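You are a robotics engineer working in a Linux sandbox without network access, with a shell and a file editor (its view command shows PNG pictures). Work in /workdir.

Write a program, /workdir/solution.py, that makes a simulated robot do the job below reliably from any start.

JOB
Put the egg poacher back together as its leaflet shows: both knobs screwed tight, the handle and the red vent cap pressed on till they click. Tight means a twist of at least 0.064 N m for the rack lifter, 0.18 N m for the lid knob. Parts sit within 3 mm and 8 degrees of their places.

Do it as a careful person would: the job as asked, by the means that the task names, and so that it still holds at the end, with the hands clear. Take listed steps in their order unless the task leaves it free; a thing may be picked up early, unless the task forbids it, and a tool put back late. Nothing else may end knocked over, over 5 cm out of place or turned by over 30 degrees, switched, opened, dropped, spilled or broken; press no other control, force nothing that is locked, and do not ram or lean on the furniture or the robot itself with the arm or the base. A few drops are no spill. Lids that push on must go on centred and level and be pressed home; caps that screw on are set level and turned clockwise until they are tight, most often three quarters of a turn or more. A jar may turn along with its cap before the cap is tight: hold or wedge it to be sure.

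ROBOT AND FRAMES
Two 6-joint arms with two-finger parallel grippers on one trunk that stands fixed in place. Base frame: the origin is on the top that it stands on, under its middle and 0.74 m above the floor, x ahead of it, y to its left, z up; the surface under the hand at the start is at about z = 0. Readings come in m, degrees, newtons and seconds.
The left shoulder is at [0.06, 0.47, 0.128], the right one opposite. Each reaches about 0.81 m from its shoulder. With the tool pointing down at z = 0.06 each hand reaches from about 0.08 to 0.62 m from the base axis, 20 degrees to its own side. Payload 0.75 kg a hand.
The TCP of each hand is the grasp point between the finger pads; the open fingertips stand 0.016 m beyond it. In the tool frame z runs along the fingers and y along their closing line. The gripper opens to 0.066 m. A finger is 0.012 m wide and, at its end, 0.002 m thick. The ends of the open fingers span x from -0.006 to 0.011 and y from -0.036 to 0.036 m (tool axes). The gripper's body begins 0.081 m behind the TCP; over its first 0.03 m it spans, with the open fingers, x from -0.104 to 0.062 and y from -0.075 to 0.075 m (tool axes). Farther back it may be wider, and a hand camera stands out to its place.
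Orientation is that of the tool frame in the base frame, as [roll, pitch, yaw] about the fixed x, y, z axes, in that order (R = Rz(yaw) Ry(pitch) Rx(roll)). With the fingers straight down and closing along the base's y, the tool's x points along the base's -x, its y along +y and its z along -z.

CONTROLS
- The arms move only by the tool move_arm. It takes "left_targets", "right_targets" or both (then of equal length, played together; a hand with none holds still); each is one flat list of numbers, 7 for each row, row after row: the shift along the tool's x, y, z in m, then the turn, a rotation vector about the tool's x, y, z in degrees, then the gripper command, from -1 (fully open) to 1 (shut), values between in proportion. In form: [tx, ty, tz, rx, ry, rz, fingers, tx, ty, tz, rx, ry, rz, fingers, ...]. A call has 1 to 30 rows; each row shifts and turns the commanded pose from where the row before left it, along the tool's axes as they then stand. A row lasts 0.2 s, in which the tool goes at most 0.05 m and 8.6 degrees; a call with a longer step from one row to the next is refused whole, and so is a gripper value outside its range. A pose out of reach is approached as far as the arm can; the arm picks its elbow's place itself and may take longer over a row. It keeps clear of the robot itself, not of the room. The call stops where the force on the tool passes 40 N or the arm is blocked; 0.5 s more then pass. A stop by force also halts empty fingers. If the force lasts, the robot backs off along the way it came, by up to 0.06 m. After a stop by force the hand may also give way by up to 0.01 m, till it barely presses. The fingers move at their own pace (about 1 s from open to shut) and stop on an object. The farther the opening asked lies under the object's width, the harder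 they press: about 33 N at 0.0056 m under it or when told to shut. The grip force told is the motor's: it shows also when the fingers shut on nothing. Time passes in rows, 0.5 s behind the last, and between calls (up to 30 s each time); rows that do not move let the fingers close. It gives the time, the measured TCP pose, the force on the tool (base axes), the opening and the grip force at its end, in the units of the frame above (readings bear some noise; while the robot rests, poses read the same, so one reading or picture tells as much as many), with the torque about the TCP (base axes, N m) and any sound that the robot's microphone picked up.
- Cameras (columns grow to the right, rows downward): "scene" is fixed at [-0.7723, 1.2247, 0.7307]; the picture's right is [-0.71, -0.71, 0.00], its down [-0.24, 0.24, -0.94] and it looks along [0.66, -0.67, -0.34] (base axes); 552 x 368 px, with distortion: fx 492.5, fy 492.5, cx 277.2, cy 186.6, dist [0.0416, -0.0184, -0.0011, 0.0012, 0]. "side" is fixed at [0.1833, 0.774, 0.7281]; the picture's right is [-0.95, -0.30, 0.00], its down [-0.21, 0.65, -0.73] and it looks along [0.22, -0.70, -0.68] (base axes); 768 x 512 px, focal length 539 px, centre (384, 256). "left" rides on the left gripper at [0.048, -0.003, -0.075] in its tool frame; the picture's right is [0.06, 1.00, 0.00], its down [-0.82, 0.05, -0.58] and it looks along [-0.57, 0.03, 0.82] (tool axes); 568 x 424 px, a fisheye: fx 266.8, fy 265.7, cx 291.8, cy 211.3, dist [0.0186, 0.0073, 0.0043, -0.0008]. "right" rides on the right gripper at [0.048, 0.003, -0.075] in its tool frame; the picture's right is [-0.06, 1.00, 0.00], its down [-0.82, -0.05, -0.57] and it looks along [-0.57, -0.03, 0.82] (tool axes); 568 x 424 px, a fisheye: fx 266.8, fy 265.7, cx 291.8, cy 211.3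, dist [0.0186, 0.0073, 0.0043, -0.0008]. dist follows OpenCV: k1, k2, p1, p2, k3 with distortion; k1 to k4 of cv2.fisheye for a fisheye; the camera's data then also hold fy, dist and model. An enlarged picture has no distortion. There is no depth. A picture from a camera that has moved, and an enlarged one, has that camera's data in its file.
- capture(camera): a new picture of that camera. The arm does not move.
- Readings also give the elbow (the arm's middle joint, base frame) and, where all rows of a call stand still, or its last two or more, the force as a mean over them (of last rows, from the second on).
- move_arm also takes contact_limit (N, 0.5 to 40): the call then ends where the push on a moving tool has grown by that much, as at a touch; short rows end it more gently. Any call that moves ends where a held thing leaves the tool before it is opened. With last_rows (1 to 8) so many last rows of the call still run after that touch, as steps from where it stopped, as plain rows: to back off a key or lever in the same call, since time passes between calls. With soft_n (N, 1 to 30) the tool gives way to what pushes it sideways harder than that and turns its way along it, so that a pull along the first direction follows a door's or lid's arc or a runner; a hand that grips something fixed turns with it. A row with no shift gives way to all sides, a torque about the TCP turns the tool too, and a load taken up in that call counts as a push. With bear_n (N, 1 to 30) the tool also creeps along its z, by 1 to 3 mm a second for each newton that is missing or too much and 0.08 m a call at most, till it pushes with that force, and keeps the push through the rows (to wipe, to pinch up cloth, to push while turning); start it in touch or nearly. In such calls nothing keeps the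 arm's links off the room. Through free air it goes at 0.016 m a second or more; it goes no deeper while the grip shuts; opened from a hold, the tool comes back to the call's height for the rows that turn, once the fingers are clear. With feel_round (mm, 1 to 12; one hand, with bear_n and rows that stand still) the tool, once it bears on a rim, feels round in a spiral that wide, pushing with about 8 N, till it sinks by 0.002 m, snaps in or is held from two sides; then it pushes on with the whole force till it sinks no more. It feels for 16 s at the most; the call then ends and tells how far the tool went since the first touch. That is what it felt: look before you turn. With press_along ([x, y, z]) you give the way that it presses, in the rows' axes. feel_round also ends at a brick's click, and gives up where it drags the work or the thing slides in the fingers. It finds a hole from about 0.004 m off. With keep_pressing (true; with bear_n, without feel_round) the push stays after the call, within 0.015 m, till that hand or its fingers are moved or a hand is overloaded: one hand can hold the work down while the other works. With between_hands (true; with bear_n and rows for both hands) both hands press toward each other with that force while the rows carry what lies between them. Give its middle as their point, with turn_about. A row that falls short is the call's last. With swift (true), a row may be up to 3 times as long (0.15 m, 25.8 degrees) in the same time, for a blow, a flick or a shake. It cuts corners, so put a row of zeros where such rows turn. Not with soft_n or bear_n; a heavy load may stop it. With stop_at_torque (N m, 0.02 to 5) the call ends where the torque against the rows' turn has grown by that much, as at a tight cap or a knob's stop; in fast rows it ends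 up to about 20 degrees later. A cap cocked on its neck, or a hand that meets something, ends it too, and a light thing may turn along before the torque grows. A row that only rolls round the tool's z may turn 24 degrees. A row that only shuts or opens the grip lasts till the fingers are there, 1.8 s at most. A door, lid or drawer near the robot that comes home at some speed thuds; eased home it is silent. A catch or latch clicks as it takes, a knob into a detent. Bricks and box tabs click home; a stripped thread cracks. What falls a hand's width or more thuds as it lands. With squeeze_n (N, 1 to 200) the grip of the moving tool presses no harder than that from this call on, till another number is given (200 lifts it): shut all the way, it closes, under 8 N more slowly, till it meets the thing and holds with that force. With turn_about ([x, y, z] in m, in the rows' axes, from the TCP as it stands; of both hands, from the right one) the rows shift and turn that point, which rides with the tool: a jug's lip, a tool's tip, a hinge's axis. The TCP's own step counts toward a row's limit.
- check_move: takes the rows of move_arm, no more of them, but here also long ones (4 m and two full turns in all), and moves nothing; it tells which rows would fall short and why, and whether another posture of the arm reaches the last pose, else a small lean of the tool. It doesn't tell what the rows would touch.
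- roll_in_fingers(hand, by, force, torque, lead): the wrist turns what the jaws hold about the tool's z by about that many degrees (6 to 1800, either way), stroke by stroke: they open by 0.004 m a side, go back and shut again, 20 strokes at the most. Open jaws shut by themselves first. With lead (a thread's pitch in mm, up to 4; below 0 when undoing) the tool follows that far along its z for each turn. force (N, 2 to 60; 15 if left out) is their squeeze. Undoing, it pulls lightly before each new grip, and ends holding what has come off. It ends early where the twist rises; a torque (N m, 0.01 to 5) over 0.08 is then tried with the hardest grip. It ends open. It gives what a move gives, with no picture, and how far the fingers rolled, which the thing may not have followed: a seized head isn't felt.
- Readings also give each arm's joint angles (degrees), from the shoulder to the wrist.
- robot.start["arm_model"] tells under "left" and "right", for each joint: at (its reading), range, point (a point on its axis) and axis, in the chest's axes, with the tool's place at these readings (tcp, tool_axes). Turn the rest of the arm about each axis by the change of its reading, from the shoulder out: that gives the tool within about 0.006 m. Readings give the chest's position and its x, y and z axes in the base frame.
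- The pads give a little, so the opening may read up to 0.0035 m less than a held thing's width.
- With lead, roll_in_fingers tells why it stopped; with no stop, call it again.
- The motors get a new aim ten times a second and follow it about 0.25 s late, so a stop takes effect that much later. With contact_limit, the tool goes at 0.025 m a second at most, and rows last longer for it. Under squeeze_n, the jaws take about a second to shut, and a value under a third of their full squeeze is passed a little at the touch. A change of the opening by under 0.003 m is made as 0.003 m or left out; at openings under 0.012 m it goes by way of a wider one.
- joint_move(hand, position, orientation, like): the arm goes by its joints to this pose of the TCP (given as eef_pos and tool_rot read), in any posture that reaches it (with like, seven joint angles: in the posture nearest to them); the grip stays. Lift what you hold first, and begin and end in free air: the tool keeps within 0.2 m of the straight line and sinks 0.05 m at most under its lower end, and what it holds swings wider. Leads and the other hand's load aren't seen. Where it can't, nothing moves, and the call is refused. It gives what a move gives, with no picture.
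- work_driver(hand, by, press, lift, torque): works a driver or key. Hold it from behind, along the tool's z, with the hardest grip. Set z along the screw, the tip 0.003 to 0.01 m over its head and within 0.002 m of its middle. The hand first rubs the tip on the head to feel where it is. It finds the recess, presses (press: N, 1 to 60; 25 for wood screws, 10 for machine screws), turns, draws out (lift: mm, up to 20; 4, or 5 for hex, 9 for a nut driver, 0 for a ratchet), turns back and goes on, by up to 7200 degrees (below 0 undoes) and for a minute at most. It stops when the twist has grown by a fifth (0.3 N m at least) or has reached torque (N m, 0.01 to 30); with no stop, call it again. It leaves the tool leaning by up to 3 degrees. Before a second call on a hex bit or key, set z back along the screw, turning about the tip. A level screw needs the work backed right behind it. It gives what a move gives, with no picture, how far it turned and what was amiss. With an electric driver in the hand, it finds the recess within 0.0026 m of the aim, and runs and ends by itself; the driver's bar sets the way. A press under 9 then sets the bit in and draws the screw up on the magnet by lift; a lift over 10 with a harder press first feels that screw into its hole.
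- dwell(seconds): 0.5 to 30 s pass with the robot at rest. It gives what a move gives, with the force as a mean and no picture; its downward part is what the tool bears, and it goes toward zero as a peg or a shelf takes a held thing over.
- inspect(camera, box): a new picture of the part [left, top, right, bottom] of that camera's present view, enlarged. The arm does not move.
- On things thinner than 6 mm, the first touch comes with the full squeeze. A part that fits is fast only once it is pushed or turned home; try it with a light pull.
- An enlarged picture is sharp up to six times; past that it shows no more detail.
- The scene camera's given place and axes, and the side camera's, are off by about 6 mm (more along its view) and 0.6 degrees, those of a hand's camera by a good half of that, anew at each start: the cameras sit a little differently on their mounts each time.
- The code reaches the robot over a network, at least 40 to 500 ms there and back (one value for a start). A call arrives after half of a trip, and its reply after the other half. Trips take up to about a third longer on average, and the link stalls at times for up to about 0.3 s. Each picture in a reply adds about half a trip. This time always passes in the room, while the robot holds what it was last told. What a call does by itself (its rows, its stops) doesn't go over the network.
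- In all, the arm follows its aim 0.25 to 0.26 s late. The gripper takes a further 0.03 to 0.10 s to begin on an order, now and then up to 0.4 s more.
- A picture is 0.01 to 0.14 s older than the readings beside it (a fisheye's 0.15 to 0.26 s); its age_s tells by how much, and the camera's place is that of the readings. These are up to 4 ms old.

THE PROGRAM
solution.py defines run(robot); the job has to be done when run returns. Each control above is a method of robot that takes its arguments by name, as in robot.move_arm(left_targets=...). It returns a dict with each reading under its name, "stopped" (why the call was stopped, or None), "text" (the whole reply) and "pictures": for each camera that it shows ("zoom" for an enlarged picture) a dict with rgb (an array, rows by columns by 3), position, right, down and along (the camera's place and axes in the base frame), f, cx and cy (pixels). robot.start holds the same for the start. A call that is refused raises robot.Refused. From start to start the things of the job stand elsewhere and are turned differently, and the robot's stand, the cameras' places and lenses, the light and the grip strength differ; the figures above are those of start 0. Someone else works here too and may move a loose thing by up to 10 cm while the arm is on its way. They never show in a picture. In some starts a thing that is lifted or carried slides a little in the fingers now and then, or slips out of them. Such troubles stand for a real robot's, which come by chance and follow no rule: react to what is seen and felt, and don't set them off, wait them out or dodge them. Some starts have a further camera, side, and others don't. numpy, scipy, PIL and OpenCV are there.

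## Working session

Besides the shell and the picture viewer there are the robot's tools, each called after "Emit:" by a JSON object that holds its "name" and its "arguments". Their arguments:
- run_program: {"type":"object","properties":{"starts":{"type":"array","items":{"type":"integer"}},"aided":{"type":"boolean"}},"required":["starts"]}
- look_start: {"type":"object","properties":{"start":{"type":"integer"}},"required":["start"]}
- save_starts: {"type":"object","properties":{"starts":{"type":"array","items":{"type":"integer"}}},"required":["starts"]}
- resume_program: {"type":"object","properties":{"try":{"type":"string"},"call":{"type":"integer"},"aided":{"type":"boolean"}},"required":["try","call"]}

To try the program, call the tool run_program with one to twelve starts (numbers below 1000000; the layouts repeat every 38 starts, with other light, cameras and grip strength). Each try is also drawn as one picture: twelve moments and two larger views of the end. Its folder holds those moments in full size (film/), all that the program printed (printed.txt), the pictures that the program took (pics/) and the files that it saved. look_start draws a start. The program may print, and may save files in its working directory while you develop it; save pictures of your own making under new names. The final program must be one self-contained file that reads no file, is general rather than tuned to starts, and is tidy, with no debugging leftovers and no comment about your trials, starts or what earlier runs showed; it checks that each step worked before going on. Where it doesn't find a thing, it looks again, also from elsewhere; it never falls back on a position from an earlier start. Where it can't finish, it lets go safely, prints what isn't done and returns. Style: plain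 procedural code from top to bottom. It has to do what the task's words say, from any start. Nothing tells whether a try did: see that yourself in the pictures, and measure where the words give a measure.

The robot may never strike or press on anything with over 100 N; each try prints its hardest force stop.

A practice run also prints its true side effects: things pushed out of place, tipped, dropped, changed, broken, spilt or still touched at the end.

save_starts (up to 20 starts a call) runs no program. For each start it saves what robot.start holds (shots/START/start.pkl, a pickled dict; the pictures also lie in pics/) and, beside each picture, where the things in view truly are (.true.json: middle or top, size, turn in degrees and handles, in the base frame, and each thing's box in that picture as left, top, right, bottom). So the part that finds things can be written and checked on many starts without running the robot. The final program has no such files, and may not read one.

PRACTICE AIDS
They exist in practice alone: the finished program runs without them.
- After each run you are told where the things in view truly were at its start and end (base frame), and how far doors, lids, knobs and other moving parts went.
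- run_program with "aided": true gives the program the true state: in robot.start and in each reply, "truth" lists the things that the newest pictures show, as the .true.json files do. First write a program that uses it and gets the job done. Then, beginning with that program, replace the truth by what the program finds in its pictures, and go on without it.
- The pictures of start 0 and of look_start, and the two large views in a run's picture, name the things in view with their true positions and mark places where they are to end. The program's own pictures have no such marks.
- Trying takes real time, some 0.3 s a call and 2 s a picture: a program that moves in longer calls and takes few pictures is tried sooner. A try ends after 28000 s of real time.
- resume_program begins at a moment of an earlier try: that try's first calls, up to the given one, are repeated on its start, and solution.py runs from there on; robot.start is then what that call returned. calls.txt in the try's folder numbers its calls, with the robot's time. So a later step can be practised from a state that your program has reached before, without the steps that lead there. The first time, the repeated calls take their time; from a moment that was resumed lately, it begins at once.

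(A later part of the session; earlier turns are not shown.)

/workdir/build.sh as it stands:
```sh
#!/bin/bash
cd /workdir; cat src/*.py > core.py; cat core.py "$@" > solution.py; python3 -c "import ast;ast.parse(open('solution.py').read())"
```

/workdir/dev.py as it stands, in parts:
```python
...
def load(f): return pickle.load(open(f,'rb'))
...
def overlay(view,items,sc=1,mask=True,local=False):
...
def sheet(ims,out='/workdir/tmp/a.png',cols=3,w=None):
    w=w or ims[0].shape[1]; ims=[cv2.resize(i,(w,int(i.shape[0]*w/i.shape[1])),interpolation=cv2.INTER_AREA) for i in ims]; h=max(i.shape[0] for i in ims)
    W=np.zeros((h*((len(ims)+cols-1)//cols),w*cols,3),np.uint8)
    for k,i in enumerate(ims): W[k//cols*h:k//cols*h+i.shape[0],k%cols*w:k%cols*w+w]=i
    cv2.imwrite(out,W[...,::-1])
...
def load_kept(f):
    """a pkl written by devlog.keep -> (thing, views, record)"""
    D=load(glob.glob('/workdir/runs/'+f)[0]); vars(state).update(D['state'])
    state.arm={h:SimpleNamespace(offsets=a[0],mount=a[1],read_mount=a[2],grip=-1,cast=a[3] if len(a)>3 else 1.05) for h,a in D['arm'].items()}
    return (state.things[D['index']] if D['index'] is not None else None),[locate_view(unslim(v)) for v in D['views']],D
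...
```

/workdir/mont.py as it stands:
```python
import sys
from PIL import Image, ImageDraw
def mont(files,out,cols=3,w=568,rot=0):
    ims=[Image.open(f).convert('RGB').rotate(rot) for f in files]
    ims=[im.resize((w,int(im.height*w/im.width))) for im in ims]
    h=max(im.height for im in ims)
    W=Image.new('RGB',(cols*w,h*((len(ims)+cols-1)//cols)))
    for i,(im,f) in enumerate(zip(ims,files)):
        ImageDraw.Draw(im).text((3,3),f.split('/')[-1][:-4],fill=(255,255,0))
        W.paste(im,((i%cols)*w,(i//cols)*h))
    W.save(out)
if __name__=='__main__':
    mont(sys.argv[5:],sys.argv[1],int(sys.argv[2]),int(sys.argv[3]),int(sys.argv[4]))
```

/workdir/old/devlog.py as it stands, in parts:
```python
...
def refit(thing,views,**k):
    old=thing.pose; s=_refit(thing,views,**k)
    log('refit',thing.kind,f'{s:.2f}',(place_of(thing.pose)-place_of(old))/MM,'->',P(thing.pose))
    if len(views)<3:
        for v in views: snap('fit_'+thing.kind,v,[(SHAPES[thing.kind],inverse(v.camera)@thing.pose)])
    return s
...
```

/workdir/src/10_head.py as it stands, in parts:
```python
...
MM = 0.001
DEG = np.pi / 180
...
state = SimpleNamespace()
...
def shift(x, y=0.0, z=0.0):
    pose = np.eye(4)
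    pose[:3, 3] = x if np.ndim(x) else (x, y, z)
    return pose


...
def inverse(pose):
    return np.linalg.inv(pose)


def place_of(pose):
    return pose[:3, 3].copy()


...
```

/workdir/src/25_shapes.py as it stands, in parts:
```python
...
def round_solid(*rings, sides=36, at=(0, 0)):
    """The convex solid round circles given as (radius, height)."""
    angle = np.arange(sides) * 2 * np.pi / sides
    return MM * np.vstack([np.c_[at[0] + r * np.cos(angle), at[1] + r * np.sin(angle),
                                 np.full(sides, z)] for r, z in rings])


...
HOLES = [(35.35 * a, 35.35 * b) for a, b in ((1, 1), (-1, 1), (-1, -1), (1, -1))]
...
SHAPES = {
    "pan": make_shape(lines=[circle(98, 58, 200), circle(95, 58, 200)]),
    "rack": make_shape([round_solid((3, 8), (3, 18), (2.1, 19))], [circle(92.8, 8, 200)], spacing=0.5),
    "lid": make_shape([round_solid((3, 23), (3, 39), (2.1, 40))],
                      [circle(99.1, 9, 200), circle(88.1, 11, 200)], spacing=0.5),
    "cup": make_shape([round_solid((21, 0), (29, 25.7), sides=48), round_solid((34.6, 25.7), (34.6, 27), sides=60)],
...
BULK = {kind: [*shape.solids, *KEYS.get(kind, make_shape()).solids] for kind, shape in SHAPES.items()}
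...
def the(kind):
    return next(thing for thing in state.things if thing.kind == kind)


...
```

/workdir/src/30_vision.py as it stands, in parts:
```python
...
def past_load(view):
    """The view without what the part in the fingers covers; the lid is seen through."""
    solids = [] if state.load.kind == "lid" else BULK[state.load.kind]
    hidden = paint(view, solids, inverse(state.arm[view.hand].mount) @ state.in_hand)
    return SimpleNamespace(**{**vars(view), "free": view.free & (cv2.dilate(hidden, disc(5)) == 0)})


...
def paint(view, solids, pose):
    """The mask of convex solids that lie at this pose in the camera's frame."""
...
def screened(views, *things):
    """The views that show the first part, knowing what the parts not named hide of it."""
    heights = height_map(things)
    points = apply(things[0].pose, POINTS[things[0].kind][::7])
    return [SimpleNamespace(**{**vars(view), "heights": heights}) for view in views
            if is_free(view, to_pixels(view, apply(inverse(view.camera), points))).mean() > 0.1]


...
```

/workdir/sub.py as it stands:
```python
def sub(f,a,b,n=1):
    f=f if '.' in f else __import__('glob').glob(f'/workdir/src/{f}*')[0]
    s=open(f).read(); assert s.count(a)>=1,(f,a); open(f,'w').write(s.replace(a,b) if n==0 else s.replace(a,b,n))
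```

```bash
cd /workdir && cat src/60_handle.py src/70_steps.py
```

```text
# ---------------------------------------------------------------- getting about

def take_turn(hand):
    """Gives this arm the room by parking the other."""
    other = state.working
    if other not in (None, hand):
        travel(other, survey_pose(other, *SURVEY[-1]))
    state.working = hand


def off_mast(pose):
    """The pose moved out from the robot's mast till the gripper can turn freely."""
    body = apply(pose, [0, 0, -0.1]) * [1, 1, 0]
    return shift(body * max(0.165 / norm(body) - 1, 0)) @ pose


def travel(hand, goal):
    """Goes to a pose up, across and down, high enough for the fingers and their load."""
    take_turn(hand)
    now = tool(hand)
    reach, depth = 0.055, TIP
    if state.load:
        hanging = np.vstack([apply(pose @ state.in_hand, POINTS[state.load.kind]) - place_of(pose) for pose in (now, goal)])
        reach, depth = max(reach, norm(hanging[:, :2]).max() + 0.02), max(depth, -hanging[:, 2].min())
    a, b = polar(hand, now), polar(hand, goal)
    path = [place_of(from_polar(hand, a + (b - a) * t)) for t in np.linspace(0, 1, 30)]
    heights = height_map()
    heights[heights > 0.14] = 0
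    under = max(height_at(heights, path + reach * t * heading(way)).max() for way in ANY_YAW for t in np.linspace(0, 1, 6))
    level = max(under, BOARD_TOP) + depth + 0.022
    start, end = (shift(0, 0, max(level - pose[2, 3], 0)) @ pose for pose in (now, goal))
    for stop in (start, off_mast(start), off_mast(end), end):
        by, rotate = correction(hand, stop)
        if norm(by) > 8 * MM or norm(rotate) > 5 * DEG:
            move(hand, stop, within=0.015, tries=2)
    if end[2, 3] - goal[2, 3] > 5 * MM:
        move(hand, goal, within=8 * MM)


def rise(hand, by):
    move(hand, shift(0, 0, by) @ tool(hand), within=0.012, pace=0.012, tries=2)


# ---------------------------------------------------------------- looking for a part

def vantages(hand, thing, distance, count):
    """Tool poses from which the camera sees a part at a slant, from different sides."""
    middle = middle_of(thing)
    heights, tight, points = height_map([thing, *fitted_to(thing)]), height_map(margin=0.01), hand_points(FULL_OPENING)
    body = apply(thing.pose, POINTS[thing.kind][::5]) + [0, 0, 2 * MM]
    options = []
    for yaw in ANY_YAW:
        for back, up, cost in ((1, 1, 0), (0.7, 1.1, 1.5), (1.3, 1.1, 1.5), (1.1, 1.4, 2), (1.8, 1.3, 5)):
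            eye = middle + distance * (np.array([0, 0, up]) - back * heading(yaw))
            pose = tool_at(eye + 0.048 * heading(yaw) - [0, 0, 0.075], yaw)
            cost += strain(hand, pose)
            if cost < np.inf and is_clear(apply(pose, points) - [0, 0, 0.015], tight):
                options.append([cost + 8 * (1 - in_sight(heights, eye, body).mean()), yaw, pose])
    chosen = []
    while options and len(chosen) < count:
        _, yaw, pose = min(options, key=first)
        chosen.append(pose)
        for option in options:
            option[0] += 10 * max(np.cos(option[1] - yaw), 0) ** 2
    return chosen


def nearest_hand(place):
    return min(HANDS, key=lambda hand: norm(place - SHOULDER[hand]) - 0.04 * (hand == state.working))


def seek(thing, everywhere):
    """Wide pictures from round a part's last place, or of the whole table; the poses that they suggest."""
    views = []
    if everywhere:
        for hand in HANDS:
            for stop in SURVEY:
                travel(hand, survey_pose(hand, *stop))
                views.append(look(hand))
    else:
        hand = nearest_hand(middle_of(thing))
        for pose in vantages(hand, thing, 0.22, 3):
            travel(hand, pose)
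            views.append(look(hand))
    return [pose for score, pose in ranked_candidates(thing.kind, views, thing) if score > 0.6]


def examine(thing, hand=None):
    """Finds out from two sides how a part lies; seeks it if it is not where it was."""
    guesses, searches = [thing.pose], [False, True]
    while guesses or searches:
        if not guesses:
            guesses = seek(thing, searches.pop(0))[:2]
            continue
        last, views = thing.pose, []
        set_pose(thing, guesses.pop(0))
        looker = hand or nearest_hand(middle_of(thing))
        take_turn(looker)
        set_fingers(looker, FULL_OPENING)
        for pose in vantages(looker, thing, 0.17 + 0.3 * RADIUS[thing.kind], 2):
            travel(looker, pose)
            views.append(look_at(looker, middle_of(thing), RADIUS[thing.kind] + 0.018))
        if work_out_pose(thing, views) >= 0.45:
            return
        set_pose(thing, last)
    raise Trouble(f"the {thing.kind} was not found")


# ---------------------------------------------------------------- picking up and putting down

def refit_held(hand):
    """Looks at the part in the fingers and notes how it lies there."""
    thing, held, pinch = state.load, state.in_hand, state.grasp.on_tool
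    view = look_at(hand, apply(tool(hand), pinch), min(2.2 * RADIUS[thing.kind], 0.12))
    camera = inverse(state.arm[hand].mount)
    spread = [1.5 * MM, 0.7 * MM, 1 * MM, (4 if thing.kind == "cup" else 1) * DEG, 2.5 * DEG, 2 * DEG]
    x, share = fit(lambda x: [(view, shape, camera @ displaced(held, x, pinch)) for shape, _ in layers_of(thing)],
                   spread, windows_from(7 * MM, 0.5 * MM))
    state.in_hand = displaced(held, x, pinch)
    thing.pose = tool(hand) @ state.in_hand
    if share < 0.3:
        raise Trouble(f"the {thing.kind} does not lie in the fingers as it should")


def pick(thing, way):
    """Takes a part from where it lies and lifts it a little."""
    hand, grasp, thing.pose = way.hand, way.grasp, way.start
    take_turn(hand)
    set_fingers(hand, min(grasp.width + 0.03, FULL_OPENING))
    travel(hand, shift(0, 0, 0.045) @ thing.pose @ grasp.pose)
    if refit(thing, [look_at(hand, middle_of(thing), RADIUS[thing.kind] + 0.02)], side=4 * MM, yaw=2 * DEG) < 0.5:
        raise Trouble(f"the {thing.kind} is no longer where it was")
    set_fingers(hand, gap_for(grasp))
    goal = thing.pose @ grasp.pose
    centre_on(hand, goal, within=1.5 * MM)
    sink_to(hand, goal)
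    centre_on(hand, goal, within=1 * MM, tries=2)
    if norm(correction(hand, goal)[0]) > 5 * MM:
        raise Trouble(f"the fingers did not get round the {thing.kind}")
    held = inverse(tool(hand)) @ thing.pose
    set_fingers(hand, 0)
    if not max(grasp.width - 5 * MM, 1 * MM) < opening(hand) < grasp.width + 3 * MM:
        raise Trouble(f"the fingers did not close on the {thing.kind}")
    centred = shift(0, -apply(held @ grasp.pose, grasp.on_tool)[1], 0) @ held
    state.load, state.grasp, state.in_hand = thing, grasp, centred
    rise(hand, 0.03)
    refit_held(hand)


def let_go(hand, play):
    """Opens the fingers by that much and draws them off upward."""
    relax(hand)
    thing, state.load = state.load, None
    thing.pose = tool(hand) @ state.in_hand
    set_fingers(hand, state.grasp.width + play)
    rise(hand, 0.04)
    set_fingers(hand, FULL_OPENING)


def put_down(hand, pose):
    """Sets the part in the fingers down at this pose."""
    travel(hand, shift(0, 0, 0.025) @ pose @ inverse(state.in_hand))
    refit_held(hand)
    sink_to(hand, pose @ inverse(state.in_hand), most=10)
    let_go(hand, 0.014)


def set_aside(thing, shared=False):
    """Moves a part to a free spot; tells whether there was a way to."""
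    way = way_aside(thing, ways_to_pick(thing), shared)
    if way:
        pick(thing, way)
        put_down(way.hand, way.goal)
    return bool(way)


def make_way(thing, shared):
    """Moves a part to a free spot, or else a neighbour that keeps the fingers from it."""
    if set_aside(thing, shared):
        return
    for other in sorted(loose(), key=lambda other: norm(middle_of(other) - middle_of(thing)) - RADIUS[other.kind])[:3]:
        if other is not thing:
            examine(other)
            if set_aside(other):
                return
    raise Trouble(f"the {thing.kind} can't be taken as it lies")


def free_the_hand():
    """After trouble: sets down what the working hand holds and draws it back."""
    hand = state.working
    if state.load:
        try:
            relax(hand)
            rise(hand, 0.03)
            thing = state.load
            thing.pose = tool(hand) @ state.in_hand
            grasp = SimpleNamespace(pose=inverse(state.in_hand))
            way = way_aside(thing, [SimpleNamespace(cost=0, hand=hand, grasp=grasp, points=hand_points(gap_for(state.grasp)))])
            goal = way.goal @ grasp.pose if way else shift(0, 0, -0.1) @ tool(hand)
            if way:
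                travel(hand, shift(0, 0, 0.025) @ goal)
            sink_to(hand, goal, most=15)
            let_go(hand, 0.014)
            return
        except Trouble:
            state.load = None
    relax(hand)
    set_fingers(hand, opening(hand) + 0.014)
    nudge(hand, np.array([0, 0, 0.05]), rows=4)


# ---------------------------------------------------------------- fitting the parts

def fitting(base, seat, entry, rest, press=0, twist=0):
    """A part's base and its seat there; how far above the seat it first meets the base and how far
    it then slides freely (mm); the push (N) or the twist (N m) that takes it home."""
    return SimpleNamespace(base=base, seat=shift(MM * np.array(seat)), entry=entry * MM, rest=rest * MM,
                           press=press, twist=twist)


FITS = {
    "rack": fitting("pan", (0, 0, 28), 30, 0),
    "handle": fitting("pan", (178.5, 0, 36), 12, 5, press=26),
    "cup": fitting("rack", (50, 0, -17.5), 27, 0),
    "lifter": fitting("rack", (0, 0, 8.5), 11, 6, twist=0.11),
    "lid": fitting("pan", (0, 0, 52), 7, 0),
    "cap": fitting("lid", (0, 46, 24.2), 8.5, 1, press=16),
    "guard": fitting("lid", (0, 0, 22.3), 17.5, 0),
    "knob": fitting("lid", (0, 0, 30.3), 10, 5, twist=0.27),
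}
PAN_REACH = 0.548               # the pan's axis must be this near the right shoulder for screwing


def offer(hand, base, seat):
    """Slides the part in the fingers onto its seat, as far as it goes freely."""
    thing = state.load
    how = FITS[thing.kind]

    def goal(above):
        return shift(0, 0, above) @ levelled(base.pose) @ seat @ inverse(state.in_hand)

    for _ in range(3):
        back = 0.03 * goal(0)[:3, 0] * [1, 1, 0] * (thing.kind not in STEEL)
        travel(hand, shift(back) @ goal(how.entry + 0.03))
        refit_held(hand)
        if thing.kind != "rack":
            view = look_at(hand, apply(goal(0), state.grasp.on_tool), 0.075 if thing.kind in ROUND else 0.15)
            if refit(base, [past_load(view)], side=3 * MM, height=1.5 * MM, yaw=2 * DEG) < 0.3:
                raise Trouble(f"the {base.kind} is no longer where it was")
        move(hand, goal(how.entry + 0.02), tries=1)
        centre_on(hand, goal(0), within=1 * MM)
        sink_to(hand, goal(how.entry + 4 * MM))
        centre_on(hand, goal(0), within=(1 if thing.kind in ("cup", "rack", "lid") else 0.4) * MM)
        state.heard = ""
        end = goal(how.rest + state.grasp.drop)
        sink_to(hand, end)
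        if correction(hand, end)[0][2] > -3 * MM:
            return
        relax(hand)
        rise(hand, 0.02)
    raise Trouble(f"the {thing.kind} did not go onto the {base.kind}")


def press_home(hand):
    """Presses the part in the fingers straight down till it clicks."""
    kind = state.load.kind
    for force in (FITS[kind].press, 30, 30):
        if "snap" not in state.heard:
            send(hand, [np.eye(4)] * 10, bear_n=force, press_along=[float(x) for x in -tool(hand)[2, :3]])
    if "snap" not in state.heard:
        raise Trouble(f"the {kind} did not click")


def check_seat(hand, thing, base, seat):
    """Looks whether a part that has been let go sits where it should."""
    view = look_at(hand, middle_of(thing), max(RADIUS[thing.kind] + 0.03, 0.08))
    thing.pose = base.pose @ seat
    share = refit(thing, [view], side=3 * MM, height=2.5 * MM, tilt=2 * DEG)
    miss = inverse(base.pose @ seat) @ thing.pose
    if share < 0.4 or norm(place_of(miss)[:2]) > 5 * MM or miss[2, 3] > 4 * MM or tilt_of(miss) > 4 * DEG:
        raise Trouble(f"the {thing.kind} does not sit right")


def fit_part(thing, seats):
    """One attempt to take a loose part to one of these seats; tells whether it is there now."""
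    how = FITS[thing.kind]
    base = the(how.base)
    examine(thing)
    way = best_way([way for way in ways_to_pick(thing) if way.grasp.fits], [base.pose @ seat for seat in seats])
    if way is None:
        make_way(thing, shared=True)
        return False
    seat = inverse(base.pose) @ way.goal
    pick(thing, way)
    offer(way.hand, base, seat)
    if how.press:
        press_home(way.hand)
    let_go(way.hand, 0.009 if thing.kind == "cup" else 0.02)
    if how.press:
        thing.pose = base.pose @ seat
    else:
        check_seat(way.hand, thing, base, shift(0, 0, how.rest) @ seat)
    thing.base = base
    return True


def persist(what, attempt, *arguments):
    """Repeats an attempt till it tells of success, clearing up after each trouble."""
    troubles = 0
    for _ in range(12):
        try:
            if attempt(*arguments):
                return
        except Trouble as trouble:
            print(f"{what}: {trouble}")
            free_the_hand()
            troubles += 1
            if troubles == 5:
                break
    raise Trouble(f"{what} could not be done")


def install(kind, thing=None, seat=None):
    seats = twins(kind, FITS[kind].seat if seat is None else seat)
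    persist(f"fitting the {kind}", fit_part, thing or the(kind), seats)


# ---------------------------------------------------------------- moving the pan

def in_the_way(goal):
    """The room that the pan and its handle need to stand at the goal, and the parts in that room."""
    pan = the("pan")
    path = [make_thing("pan", shift(t * (place_of(goal) - place_of(pan.pose))) @ pan.pose) for t in (0.3, 0.65, 1)]
    room = path + [make_thing("handle", goal @ FITS["handle"].seat)]
    blockers = []
    for thing in loose():
        tall = height_map(state.things, extra=path if thing.kind == "handle" else room) > 0.045
        near = CELL * cv2.distanceTransform((~tall | (height_map(state.things) > 0.045)).astype(np.uint8), cv2.DIST_L2, 5)
        if height_at(near, apply(thing.pose, POINTS[thing.kind])).min() < 6 * MM or height_at(near, middle_of(thing)) < 0.032:
            blockers.append(thing)
    return room, blockers


def pan_goal():
    """Where the right arm can turn the knobs: near the pan's place, with little in the way."""
    pan = the("pan")
    out = (place_of(pan.pose) - SHOULDER["right"]) * [1, 1, 0]
    if 0.4 < norm(out) < PAN_REACH + 6 * MM:
        return pan.pose
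    steps = [PAN_REACH * heading(bearing(out) + swing * DEG) - out for swing in (0, 1, -1, 2, -2, 3, -3)]
    best = min(steps, key=lambda step: norm(step) / 0.015 + len(in_the_way(shift(step) @ pan.pose)[1]))
    return shift(best) @ pan.pose


def drag_pan(goal):
    """Pinches the pan's rim and draws it to the goal."""
    pan, hand = the("pan"), "right"
    step = place_of(goal) - place_of(pan.pose)
    way = heading(bearing(step))
    pinch = min((tool_at(0.0965 * way + [0, 0, 0.052], bearing(way) + side * np.pi / 2) @ shift(-0.0035, 0, -0.011)
                 for side in (1, -1)), key=lambda pose: strain(hand, shift(place_of(pan.pose)) @ pose))
    travel(hand, shift(place_of(pan.pose) + [0, 0, 0.045]) @ pinch)
    if refit(pan, [look(hand)], side=3 * MM, yaw=1 * DEG) < 0.4:
        raise Trouble("the pan is no longer where it was")
    set_fingers(hand, 0.02)
    start = shift(place_of(pan.pose)) @ pinch
    centre_on(hand, start, within=1.5 * MM)
    sink_to(hand, start)
    set_fingers(hand, 0)
    start = tool(hand)
    for _ in range(20):
        by = correction(hand, shift(step) @ start)[0]
        if norm(by[:2]) < 2 * MM or not nudge(hand, by * min(1, 0.012 / norm(by)), rows=2):
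            break
    set_pose(pan, shift((place_of(tool(hand)) - place_of(start)) * [1, 1, 0]) @ pan.pose)
    relax(hand)
    set_fingers(hand, 0.02)
    rise(hand, 0.04)


def place_pan():
    """One round of clearing the pan's way and drawing it into reach; tells whether it stands there."""
    examine(the("pan"), "right")
    goal = pan_goal()
    state.reserved, blockers = in_the_way(goal)
    for thing in blockers:
        examine(thing)
        if among(thing, in_the_way(goal)[1]):
            make_way(thing, shared=False)
    if in_the_way(goal)[1]:
        return False
    if goal is the("pan").pose:
        return True
    drag_pan(goal)
    return False


# ---------------------------------------------------------------- screwing

HEAD = {"lifter": (0.025, 0.021), "knob": (0.028, 0.037)}      # the TCP's height over the foot; the width
STROKE = 255 * DEG


def stand_over(thing, roll):
    """Brings the open fingers round a knob, on its axis, with the wrist at this roll."""
    hand = "right"
    place = place_of(thing.pose) + [0, 0, HEAD[thing.kind][0]]
    if abs(wrist_roll(hand) - roll) > 10 * DEG:
        roll_to(hand, roll, 23 * DEG)
    goal = tool_at(place, yaw_of(tool(hand) @ DOWN))
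    if tool(hand)[2, 3] < place[2] - 2 * MM:
        move(hand, shift(0, 0, 3 * MM) @ goal, within=3 * MM, tries=2)
    centre_on(hand, goal, within=0.8 * MM)
    sink_to(hand, goal, short=1.5 * MM, most=8)


def stroke(thing, angle, pace, force, twist):
    """Grips a knob, turns it bearing down, opens and turns back; tells whether the twist stopped it."""
    hand, count = "right", round(angle / pace)
    back = int(angle / (23.5 * DEG)) + 1
    loose_grip = grip_for(HEAD[thing.kind][1] + 0.013)
    rows = ([(np.eye(4), 1)] + [(spin(angle / count), 1)] * count + [(shift(0, 0, -3 * MM), loose_grip)]
            + [(spin(-angle / back), loose_grip)] * back)
    if play(hand, rows, bear_n=force, stop_at_torque=twist):
        return False
    reason = state.reply["stopped"]
    state.arm[hand].grip = 1
    relax(hand)
    set_fingers(hand, HEAD[thing.kind][1] + 0.013)
    if "torque" not in reason:
        raise Trouble(f"the hand was stopped: {reason}")
    return True


def come_over(thing):
    """Brings the right hand over a knob and looks where that stands."""
    hand, base = "right", thing.base
    out = place_of(thing.pose) - SHOULDER[hand]
    take_turn(hand)
    set_fingers(hand, FULL_OPENING)
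    travel(hand, tool_at(place_of(thing.pose) + [0, 0, 0.065] - 0.02 * heading(bearing(out)), bearing(out)))
    if refit(thing, [look_at(hand, middle_of(thing), 0.045)], side=3 * MM, height=0.5 * MM) < 0.4:
        raise Trouble(f"the {thing.kind} is not on the {base.kind}")
    move(hand, tool_at(place_of(thing.pose) + [0, 0, 0.05], bearing(out)), tries=1)
    set_fingers(hand, HEAD[thing.kind][1] + 0.013)


def screw_down(thing):
    """Turns a knob till a slow, firm turn meets the twist that it needs."""
    how = FITS[thing.kind]
    come_over(thing)
    lowest = (thing.base.pose @ how.seat)[2, 3]
    for _ in range(16):
        stand_over(thing, -STROKE / 2)
        if stroke(thing, STROKE, 15 * DEG, 5, 0.8 * how.twist):
            stand_over(thing, -30 * DEG)
            if stroke(thing, 50 * DEG, 2 * DEG, 12, how.twist):
                thing.pose[2, 3] = lowest
                rise("right", 0.035)
                return True
        thing.pose[2, 3] = max(thing.pose[2, 3] - 0.7 * MM, lowest)
    raise Trouble(f"the {thing.kind} does not get tight")


def square_up(thing):
    """Looks how a knob's base is turned to the pan; if it is off, lifts it by the knob and turns it."""
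    hand, base, pan = "right", thing.base, the("pan")
    examine(base, hand)
    off = wrap(yaw_of(base.pose) - yaw_of(pan.pose), np.pi / 2 if base.kind == "rack" else 2 * np.pi)
    if abs(off) < 3 * DEG:
        return True
    off = np.clip(off, -STROKE, STROKE)
    come_over(thing)
    stand_over(thing, -off / 2)
    set_fingers(hand, 0)
    start = tool(hand)
    for _ in range(8):
        if tool(hand)[2, 3] < start[2, 3] + 1.5 * MM:
            nudge(hand, np.array([0, 0, 2.5 * MM]))
    roll_to(hand, wrist_roll(hand) + off, 5 * DEG)
    set_pose(base, base.pose @ spin(-off))
    sink_to(hand, start @ spin(off), short=0.5 * MM, most=8)
    relax(hand)
    set_fingers(hand, HEAD[thing.kind][1] + 0.013)
    rise(hand, 0.035)
    return False


def screw_on(kind):
    install(kind)
    persist(f"tightening the {kind}", screw_down, the(kind))
    persist(f"squaring the {FITS[kind].base}", square_up, the(kind))


# ---------------------------------------------------------------- the job

def install_cups():
    """The cups nearest to the right arm go into the holes farthest from the left one."""
    seats = [spin(yaw) @ FITS["cup"].seat for yaw in ANY_YAW[3::6]]
    seats.sort(key=lambda seat: -norm(place_of(the("rack").pose @ seat) - SHOULDER["left"]))
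    for seat in seats:
        install("cup", min(loose("cup"), key=lambda cup: norm(middle_of(cup) - SHOULDER["right"])), seat)


def install_rack():
    examine(the("pan"), "right")
    install("rack")


def install_handle():
    persist("bringing the pan into reach", place_pan)
    install("handle")
    examine(the("rack"), "right")


def install_lid():
    examine(the("pan"), "left")
    install("lid")


STEPS = [("finding the parts", lambda: find_all(calibrate())), ("the rack", install_rack), ("the handle", install_handle),
         ("the cups", install_cups), ("the rack lifter", lambda: screw_on("lifter")), ("the lid", install_lid),
         ("the vent cap", lambda: install("cap")), ("the finger guard", lambda: install("guard")),
         ("the lid knob", lambda: screw_on("knob"))]


def run(robot):
    begin(robot)
    for done, (name, step) in enumerate(STEPS):
        try:
            step()
        except Trouble as trouble:
            print(f"Stopped: {trouble}. Not done: {', '.join(name for name, _ in STEPS[done:])}.")
            break
    else:
        print("The egg poacher is put together.")
    if state.working:
        travel(state.working, survey_pose(state.working, *SURVEY[-1]))
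```

```bash
cd /workdir && cat devlog.py dev.py sub.py show.sh py
```

```text
# ---- development only
import pickle, time, sys, os, traceback
np.set_printoptions(suppress=True,linewidth=220,precision=1)
_log=open('log.txt','w')
def log(*a):
    print(f"[{state.reply['time']:.0f}]",*a,file=_log); _log.flush()
def P(pose): return f"{place_of(pose)/MM} tilt{tilt_onto(pose[:3,2]*np.sign(pose[2,2]))[:2]/DEG} yaw{yaw_of(pose if pose[2,2]>0 else pose@DOWN)/DEG:.1f}{'' if pose[2,2]>0 else 'v'}"
def H(hand):
    r=state.reply; return f"{P(tool(hand))} F{r[hand+'_wrist_force']} T{r[hand+'_torque']} w{r[hand+'_width']} {r.get('stopped') or ''}"
def slim(v):
    d=dict(vars(v)); [d.pop(k,0) for k in ('image','free','heights')]; d['rgb']=cv2.imencode('.png',v.rgb)[1]; return d
_n=[0]
def overlay(view,items):
    im=view.rgb.copy()
    for c in cv2.findContours(view.free.astype(np.uint8),cv2.RETR_LIST,cv2.CHAIN_APPROX_NONE)[0]: cv2.polylines(im,[c],True,(0,120,255),1)
    for shape,T in items:
        uv=to_pixels(view,apply(T,outline(shape,T)[0]))
        for u,v in uv[is_free(view,uv)]: cv2.circle(im,(int(u*16),int(v*16)),10,(255,0,255),-1,cv2.LINE_AA,4)
    return im
def snap(name,view,thing=None):
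    items=[(s,inverse(view.camera)@o.pose) for s,o in layers_of(thing)] if thing else []
    _n[0]+=1; cv2.imwrite(f'{_n[0]:03d}_{name}.jpg',overlay(view,items)[...,::-1]); return _n[0]
def frozen(): return pickle.loads(pickle.dumps({k:v for k,v in vars(state).items() if k not in('robot','reply','arm')}))
def keep(name,thing,views,before,**more):
    pickle.dump(dict(state=before,index=next((i for i,t in enumerate(state.things) if t is thing),None),views=[slim(v) for v in views],arm={h:(a.offsets,a.mount,a.read_mount,a.cast) for h,a in state.arm.items()},truth=_last.get('truth'),**more),open(f'{_n[0]:03d}_{name}.pkl','wb'))
_last={}
def wrap_fn(name):
    def deco(f):
        g=globals()[name]; globals()[name]=lambda *a,**k: f(g,*a,**k)
    return deco
@wrap_fn('refit')
def _(g,thing,views,**k):
    old=thing.pose; b=frozen(); s=g(thing,views,**k); n=snap('fit_'+thing.kind,views[0],thing); keep('fit_'+thing.kind,thing,views,b,k=k)
    log(f'#{n} refit',thing.kind,f'{s:.2f}',(place_of(thing.pose)-place_of(old))/MM,'->',P(thing.pose)); return s
@wrap_fn('work_out_pose')
def _(g,thing,views):
    old=thing.pose; b=frozen(); t=time.time(); _last['yaw']=None; s=g(thing,views)
    for v in views: n=snap('exam_'+thing.kind,v,thing)
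    keep('exam_'+thing.kind,thing,views,b)
    log(f'#{n} exam',thing.kind,f'{s:.2f}','key',_last['yaw'],(place_of(thing.pose)-place_of(old))/MM,'->',P(thing.pose),f'{time.time()-t:.0f}s'); return s
@wrap_fn('find_yaw')
def _(g,*a): s=g(*a); _last['yaw']=round(float(s),2); return s
@wrap_fn('find_all')
def _(g,views):
    keep('survey',None,views,frozen()); g(views)
    for t in state.things: log('found',t.kind,P(t.pose))
@wrap_fn('calibrate_joints')
def _(g,*a):
    r=g(*a); log('calibration',round(r[0],2),{h:(r[1][h][0]/DEG).round(1).tolist() for h in HANDS},P(r[2]),'cast',[round(float(a.cast),2) for a in state.arm.values()]); return r
@wrap_fn('ranked_candidates')
def _(g,kind,views,without=None):
    r=g(kind,views,without)
    if without:
        for v in views[:3]: n=snap('seek_'+kind,v)
        keep('seek_'+kind,without,views,frozen()); log(f'#{n} SEEK',kind,[(round(float(s),2),(place_of(p)/MM).round().tolist()) for s,p in r])
    return r
@wrap_fn('look_at')
def _(g,*a): _last['v']=g(*a); return _last['v']
@wrap_fn('fit')
def _(g,*a): r=g(*a); _last['share']=r[1]; return r
@wrap_fn('refit_held')
def _(g,hand):
    old=state.in_hand; thing=state.load; p=apply(inverse(old),state.grasp.on_tool); b=frozen()
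    try: g(hand)
    finally:
        n=snap('held_'+thing.kind,_last['v'],thing); keep('held_'+thing.kind,thing,[_last['v']],b)
        log(f'#{n} held',thing.kind,f"{_last['share']:.2f}",(apply(state.in_hand,p)-apply(old,p))/MM,rotation_vector(state.in_hand@inverse(old))/DEG,'w',opening(hand))
@wrap_fn('pick')
def _(g,thing,way):
    log('PICK',thing.kind,way.hand,f'cost {way.cost:.1f} w{way.grasp.width}',P(way.start@way.grasp.pose),'=>',P(way.goal@way.grasp.pose)); g(thing,way)
@wrap_fn('sink_to')
def _(g,hand,goal,**k):
    _last['F']=[]; _last['goal']=goal; r=g(hand,goal,**k); log('  sink',r,correction(hand,goal)[0]/MM,' '.join(_last.pop('F'))); return r
@wrap_fn('nudge')
def _(g,hand,*a,**k):
    r=g(hand,*a,**k)
    if 'F' in _last: _last['F'].append(f"{-correction(hand,_last['goal'])[0][2]/MM:.0f}:{state.reply[hand+'_wrist_force'][2]:.0f}")
    return r
@wrap_fn('stroke')
def _(g,thing,*a):
    z=tool('right')[:3,3]/MM; r=g(thing,*a); log('  stroke',r,'from',z,round(wrist_roll('right')/DEG),H('right')); return r
@wrap_fn('free_the_hand')
def _(g):
    log('TROUBLE',sys.exc_info()[1],H(state.working)); snap('trouble',look(state.working)); g()
@wrap_fn('drag_pan')
def _(g,goal): log('DRAG',(place_of(goal)-place_of(the('pan').pose))/MM); g(goal)
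@wrap_fn('make_way')
def _(g,thing,shared): log('MAKE WAY',thing.kind,shared); g(thing,shared)
class Counted:
    def __init__(s,r,n=0): s.r=r; s.n=n; s.start=r.start; s.Refused=r.Refused
    def __getattr__(s,k):
        def f(**a):
            out=getattr(s.r,k)(**a); s.n+=1
            if k in('capture','inspect'): _last['truth']=out.get('truth')
            else:
                extra=[l for l in out.get('text','').split('\n') if l and not l.startswith(('left_','right_','chest','time','stops so far','right joints','left joints'))]
                if extra: print('   call',s.n,{x:y for x,y in a.items() if 'targets' not in x and x!='press_along'},'|',' / '.join(extra).replace('; the commanded pose is now the measured one',''),file=_log)
            return out
        return f
def checkpoint(name):
    state.reply=state.robot.move_arm(right_targets=[0,0,0,0,0,0,state.arm['right'].grip])
    d={k:v for k,v in vars(state).items() if k not in('robot','reply')}; d['n']=state.robot.n
    pickle.dump(d,open(f'cp_{name}.pkl','wb')); log('CHECKPOINT',name,'call',state.robot.n)
def restore(robot,f):
    d=pickle.load(open('/workdir/runs/'+f,'rb')); state.robot=Counted(robot,d.pop('n')); vars(state).update(d); state.reply=robot.start
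_run=run
_begin=begin
RESUME=LAST=None
def run(robot):
    global begin
    steps=list(STEPS)
    def wrapped(k,f):
        def step():
            t=time.time(); log('=== STEP',k,steps[k][0]); f(); checkpoint(k+1); log(f'    real {time.time()-t:.0f}s')
        return step
    STEPS[:]=[(n,wrapped(k,f)) for k,(n,f) in enumerate(steps)]
    if LAST: STEPS[:]=STEPS[:LAST]
    if RESUME:
        STEPS[:]=STEPS[RESUME[1]:RESUME[2]]; begin=lambda r: restore(r,f'{RESUME[0]}/cp_{RESUME[1]}.pkl'); 
    else: begin=lambda r: _begin(Counted(r))
    try: _run(robot)
    except Exception: print(traceback.format_exc(),file=_log); _log.flush(); raise
import pickle, glob, json, sys, time
sys.path.insert(0,'/workdir')
from core import *
import core
np.set_printoptions(suppress=True,linewidth=200,precision=2)
def load(f): return pickle.load(open(f,'rb'))
def fake(s): begin(SimpleNamespace(start=load(f'/workdir/shots/{s}/start.pkl')))
def oldview(f,h):
    p=load(f); return locate_view(make_view(h,p,p['r'][h+'_width']))
def truths(s):
    th={}
    for f in sorted(glob.glob(f'/workdir/shots/{s}/pics/*.true.json')):
        for t in json.load(open(f))['things']: th[(t['name'],tuple(t['centre']))]=t
    return list(th.values())
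def overlay(view,items,sc=1,mask=True,local=False):
    im=cv2.resize(view.rgb,None,fx=sc,fy=sc,interpolation=cv2.INTER_CUBIC)
    if mask:
        for c in cv2.findContours(cv2.resize(view.free.astype(np.uint8),None,fx=sc,fy=sc),cv2.RETR_LIST,cv2.CHAIN_APPROX_NONE)[0]: cv2.polylines(im,[c],True,(0,120,255),1)
    for shape,pose in items:
        T=pose if local else inverse(view.camera)@pose
        uv=to_pixels(view,apply(T,outline(shape,T)[0]))
        for u,v in uv[is_free(view,uv)]: cv2.circle(im,(int(((u+.5)*sc-.5)*16),int(((v+.5)*sc-.5)*16)),12,(255,0,255),-1,cv2.LINE_AA,4)
    return im
def sheet(ims,out='/workdir/tmp/a.png',cols=3,w=None):
    w=w or ims[0].shape[1]; ims=[cv2.resize(i,(w,int(i.shape[0]*w/i.shape[1])),interpolation=cv2.INTER_AREA) for i in ims]; h=max(i.shape[0] for i in ims)
    W=np.zeros((h*((len(ims)+cols-1)//cols),w*cols,3),np.uint8)
    for k,i in enumerate(ims): W[k//cols*h:k//cols*h+i.shape[0],k%cols*w:k%cols*w+w]=i
    cv2.imwrite(out,W[...,::-1])
def unslim(d):
    v=SimpleNamespace(**{**d,'heights':None}); v.image=cv2.GaussianBlur(np.sqrt(v.rgb.astype(np.float32) + 8), (0, 0), 0.7); return v
def load_survey(d,verbose=False):
    S=load(d+'/survey.pkl'); begin(SimpleNamespace(start=S['start']))
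    V=[unslim(v) for v in S['views']]; T=[unslim(v) for v in S['tips']]
    sh=[calibrate_mount(h,[v for v in V[::2]+T if v.hand==h]) for h in HANDS]
    V=[locate_view(v) for v in V]
    share,arms,board=calibrate_joints(V,state.board)
    for h in HANDS: state.arm[h].offsets,state.arm[h].mount=arms[h]
    state.board=board
    if verbose:
        print(d,np.array(sh),round(share,2),place_of(board)/MM,round(yaw_of(board)/DEG,2))
        for h in HANDS: a=state.arm[h]; print('  ',h,a.offsets/DEG,(place_of(a.mount)-place_of(a.read_mount))/MM,rotation_vector(a.mount@inverse(a.read_mount))/DEG)
    return [locate_view(v) for v in V],[locate_view(v) for v in T],S['start'].get('truth')
def load_close(d):
    S=load(d+'/close.pkl'); begin(SimpleNamespace(start=S['start']))
    for h in HANDS: state.arm[h].offsets,state.arm[h].mount=S['arm'][h]
    state.board=S['board']
    return [locate_view(unslim(v)) for v in S['views']],{k:[locate_view(unslim(v)) for v in vs] for k,vs in S['close'].items()},S['start']['truth']
def truth_pose(tr,name,k=0):
    t=sorted([t for t in tr if t['name']==name],key=lambda t:t['centre'][1])[k]
    return shift(t['centre'][0],t['centre'][1],t['foot_top_z'][0])@spin(t['yaw']*DEG)
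def truth_list(tr):
    b=[t for t in tr if t['name']=='poacher board'][0]
    off=state.board@inverse(shift(b['centre'][0],b['centre'][1],0)@spin((b['yaw']+90)*DEG)); out=[]
    for t in tr:
        k=t['name'].split()[-1]
        if k in SHAPES: out.append((k,off@shift(t['centre'][0],t['centre'][1],t['foot_top_z'][0])@spin(t['yaw']*DEG+(np.pi/2 if k=='cup' else 0))@shift(-.016 if k=='pan' else 0),t['tilt']))
    return out
def surveys():
    for s in (0,2,9,14): yield s,load_survey(f'runs/011_start{s}')[0]
    for s in (20,27): yield s,load_close(f'runs/012_start{s}')[0]
def unslim(d):
    d=dict(d)
    if d['rgb'].ndim<3: d['rgb']=cv2.imdecode(d['rgb'],1)
    v=SimpleNamespace(**{**d,'heights':None}); v.image=cv2.GaussianBlur(np.sqrt(v.rgb.astype(np.float32) + 8), (0, 0), 0.7); return v
def load_kept(f):
    """a pkl written by devlog.keep -> (thing, views, record)"""
    D=load(glob.glob('/workdir/runs/'+f)[0]); vars(state).update(D['state'])
    state.arm={h:SimpleNamespace(offsets=a[0],mount=a[1],read_mount=a[2],grip=-1,cast=a[3] if len(a)>3 else 1.05) for h,a in D['arm'].items()}
    return (state.things[D['index']] if D['index'] is not None else None),[locate_view(unslim(v)) for v in D['views']],D
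def recalibrate(run):
    _,V,D=load_kept(run+'/000_survey.pkl'); state.board=shift(.35,0,0)
    for a in state.arm.values(): a.offsets=np.zeros(6); a.mount=a.read_mount
    F=[calibrate_mount(h,[v for v in V if v.hand==h]) for h in HANDS]; V=[locate_view(v) for v in V]
    m0={h:state.arm[h].mount for h in HANDS}
    share,arms,state.board=calibrate_joints(V,F)
    for h in HANDS: state.arm[h].offsets,state.arm[h].mount=arms[h]
    return [locate_view(v) for v in V],F,share,m0
def sub(f,a,b,n=1):
    f=f if '.' in f else __import__('glob').glob(f'/workdir/src/{f}*')[0]
    s=open(f).read(); assert s.count(a)>=1,(f,a); open(f,'w').write(s.replace(a,b) if n==0 else s.replace(a,b,n))
#!/bin/bash
# show.sh run [glob] [cols] [w]
cd /workdir; python3 mont.py tmp/a.png ${3:-4} ${4:-400} 0 runs/$1/${2:-[0-9]*}.jpg
#!/bin/bash
cd /workdir; PYTHONPATH=$PYTHONPATH:/workdir exec python3 "$@"
```

```bash
cd /workdir && for r in 025_start0 025_start9 025_start14 025_start21 025_start22; do ls runs/$r/*held_rack.jpg | tail -1; done > tmp/l.txt; cat tmp/l.txt; python3 mont.py tmp/a.png 3 500 0 $(cat tmp/l.txt); grep -v "found\|call" runs/025_start0/log.txt | cut -c1-220
```

```text
runs/025_start0/007_held_rack.jpg
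runs/025_start9/007_held_rack.jpg
runs/025_start14/007_held_rack.jpg
runs/025_start21/007_held_rack.jpg
runs/025_start22/007_held_rack.jpg
[0] === STEP 0 finding the parts
[72] calibration 0.82 {'right': [0.3, 0.1, -0.2, -1.0, -0.3, -0.6], 'left': [-0.3, 0.5, -0.8, 0.8, 1.1, -1.8]} [349.  -18.3   0. ] tilt[0. 0.] yaw0.6 cast [1.05, 1.03]
[89]     real 75s
[89] === STEP 1 the rack
[98] #2 exam pan 0.84 key 0.53 [0.3 0.5 1.8] -> [405.1 -17.2  13.7] tilt[-0.1  0.4] yaw-89.6 0s
[111] #4 exam rack 0.77 key 0.77 [0.9 1.4 0.8] -> [ 278.4 -281.9   13.9] tilt[-0.1  0.1] yaw90.6 0s
[111] PICK rack right cost 0.7 w0.006 [ 279.5 -280.8   39.8] tilt[ 7.1 -6.9] yaw45.6v => [406.5 -16.1  67.6] tilt[ 7.  -6.6] yaw45.4v
[117] #5 refit rack 0.86 [ 0.9  0.6 -0.7] -> [ 279.3 -281.4   13.1] tilt[0.  0.6] yaw90.7
[126]   sink True [ 0.1  0.3 -1. ] 37:6 25:6 13:6 7:6 3:6 1:6
[131] #6 held rack 0.57 [-1.  -0.2 -0.1] [ 0.2 -1.2  0.2] w 0.0048
[137] #7 held rack 0.72 [0.4 0.1 0.1] [ 0.  -0.  -0.1] w 0.0048
[141]   sink True [0.3 0.6 1.8] 9:3 3:4 -2:2
[146]   sink True [ 0.2  0.  -0.3] 25:4 13:3 6:4 1:3 0:3
[155] #8 refit rack 0.74 [-0.7  0.3 -0.4] -> [404.6 -17.   41.2] tilt[-0.   0.4] yaw90.0
[156]     real 26s
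```

View /workdir/tmp/a.png

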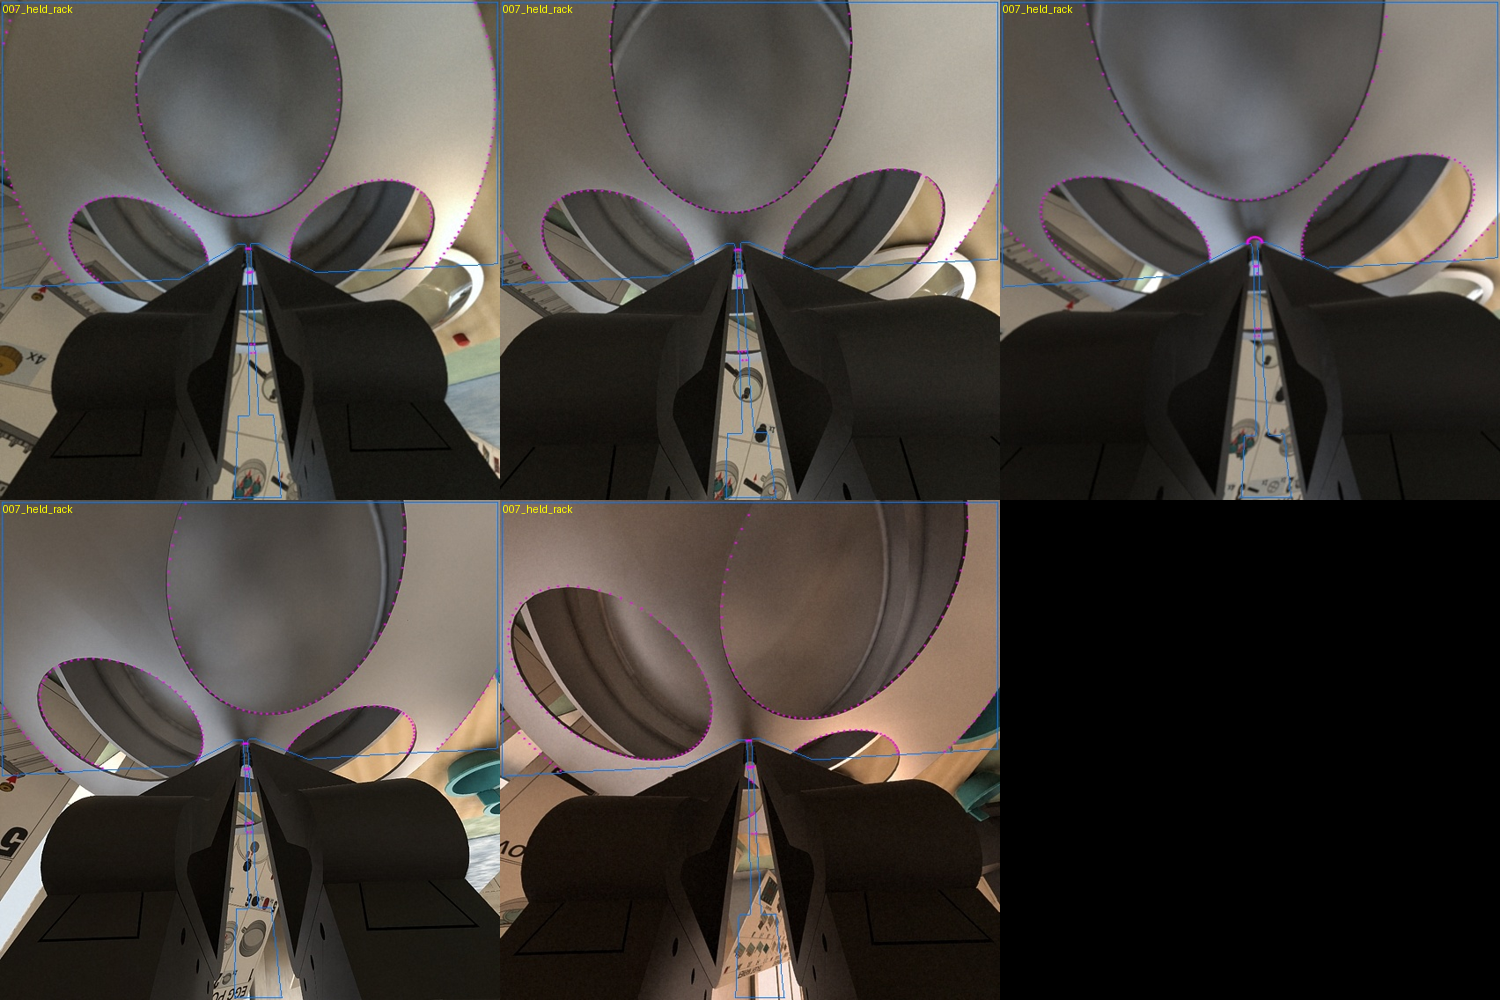

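```bash
cd /workdir && ./py - <<'EOF'
from sub import sub
sub('30','''    """The view without what the part in the fingers covers; the lid is seen through."""
    solids = [] if state.load.kind == "lid" else BULK[state.load.kind]
    hidden = paint(view, solids, inverse(state.arm[view.hand].mount) @ state.in_hand)
''','''    """The view without what the part in the fingers covers; the lid is glass, and the rack has holes."""
    kind, pose = state.load.kind, inverse(state.arm[view.hand].mount) @ state.in_hand
    hidden = paint(view, [] if kind == "lid" else BULK[kind], pose)
    if kind == "rack":
        hidden[paint(view, [round_solid((29, 7), at=at) for at in HOLES], pose) > 0] = 0
''')
EOF
./build.sh devlog.py; cat > tmp/t1.py <<'EOF'
from dev import *
ims=[]
for s in (0,9,14,21,22):
    th,V,D=load_kept(f'025_start{s}/007_held_rack.pkl')
    pan=the('pan'); p0=pan.pose.copy(); v=past_load(V[0])
    out=[]
    for d in ((0,0),(3,0),(0,3),(-3,-2),(15,10),(0,40)):
        pan.pose=shift(d[0]*MM,d[1]*MM)@p0
        n=len(screened([v],pan))
        sh=refit(pan,[v],side=3*MM,height=1.5*MM,yaw=2*DEG); out.append(f'{n} {sh:.2f} {(place_of(pan.pose)-place_of(p0))/MM}')
        if d==(0,0): ims.append(overlay(v,[(SHAPES['pan'],pan.pose)]))
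    print(s,*out,sep=' | ')
sheet(ims,w=500)
EOF
./py tmp/t1.py
```

```text
0 | 1 0.92 [-0.62  0.37 -0.44] | 1 0.57 [ 2.29 -1.28 -0.57] | 1 0.92 [-0.36  0.65 -0.58] | 1 0.92 [-1.05  0.   -0.22] | 1 0.26 [12.38 10.6  -1.35] | 1 0.07 [-0.9  39.39  0.14]
9 | 1 1.00 [1.18 0.33 0.14] | 1 1.00 [1.3  0.44 0.1 ] | 1 0.56 [-0.85  2.8   0.07] | 1 1.00 [1.05 0.23 0.18] | 1 0.29 [12.66  9.82 -0.5 ] | 1 0.12 [-0.41 40.98  0.14]
14 | 1 0.89 [-0.98  1.56 -0.48] | 1 0.50 [ 1.45 -0.71 -0.42] | 1 0.90 [-0.92  1.66 -0.51] | 1 0.93 [-1.17  1.39 -0.41] | 1 0.16 [12.38  9.86 -1.06] | 1 0.09 [-0.39 40.32 -0.06]
21 | 1 0.74 [-0.02 -0.98  1.03] | 1 0.62 [ 2.08 -0.58 -0.91] | 1 1.00 [-0.87  0.77 -0.72] | 1 1.00 [-1.14  0.42 -0.62] | 1 0.21 [14.7  11.5  -0.24] | 1 0.10 [-0.25 40.28  0.6 ]
22 | 1 1.00 [-0.34  0.75 -0.06] | 1 0.64 [ 2.96 -0.1  -0.34] | 1 1.00 [-0.23  0.87 -0.14] | 1 1.00 [-0.48  0.61  0.01] | 1 0.24 [14.98 10.57  0.28] | 1 0.18 [-0.02 40.21  0.03]
```

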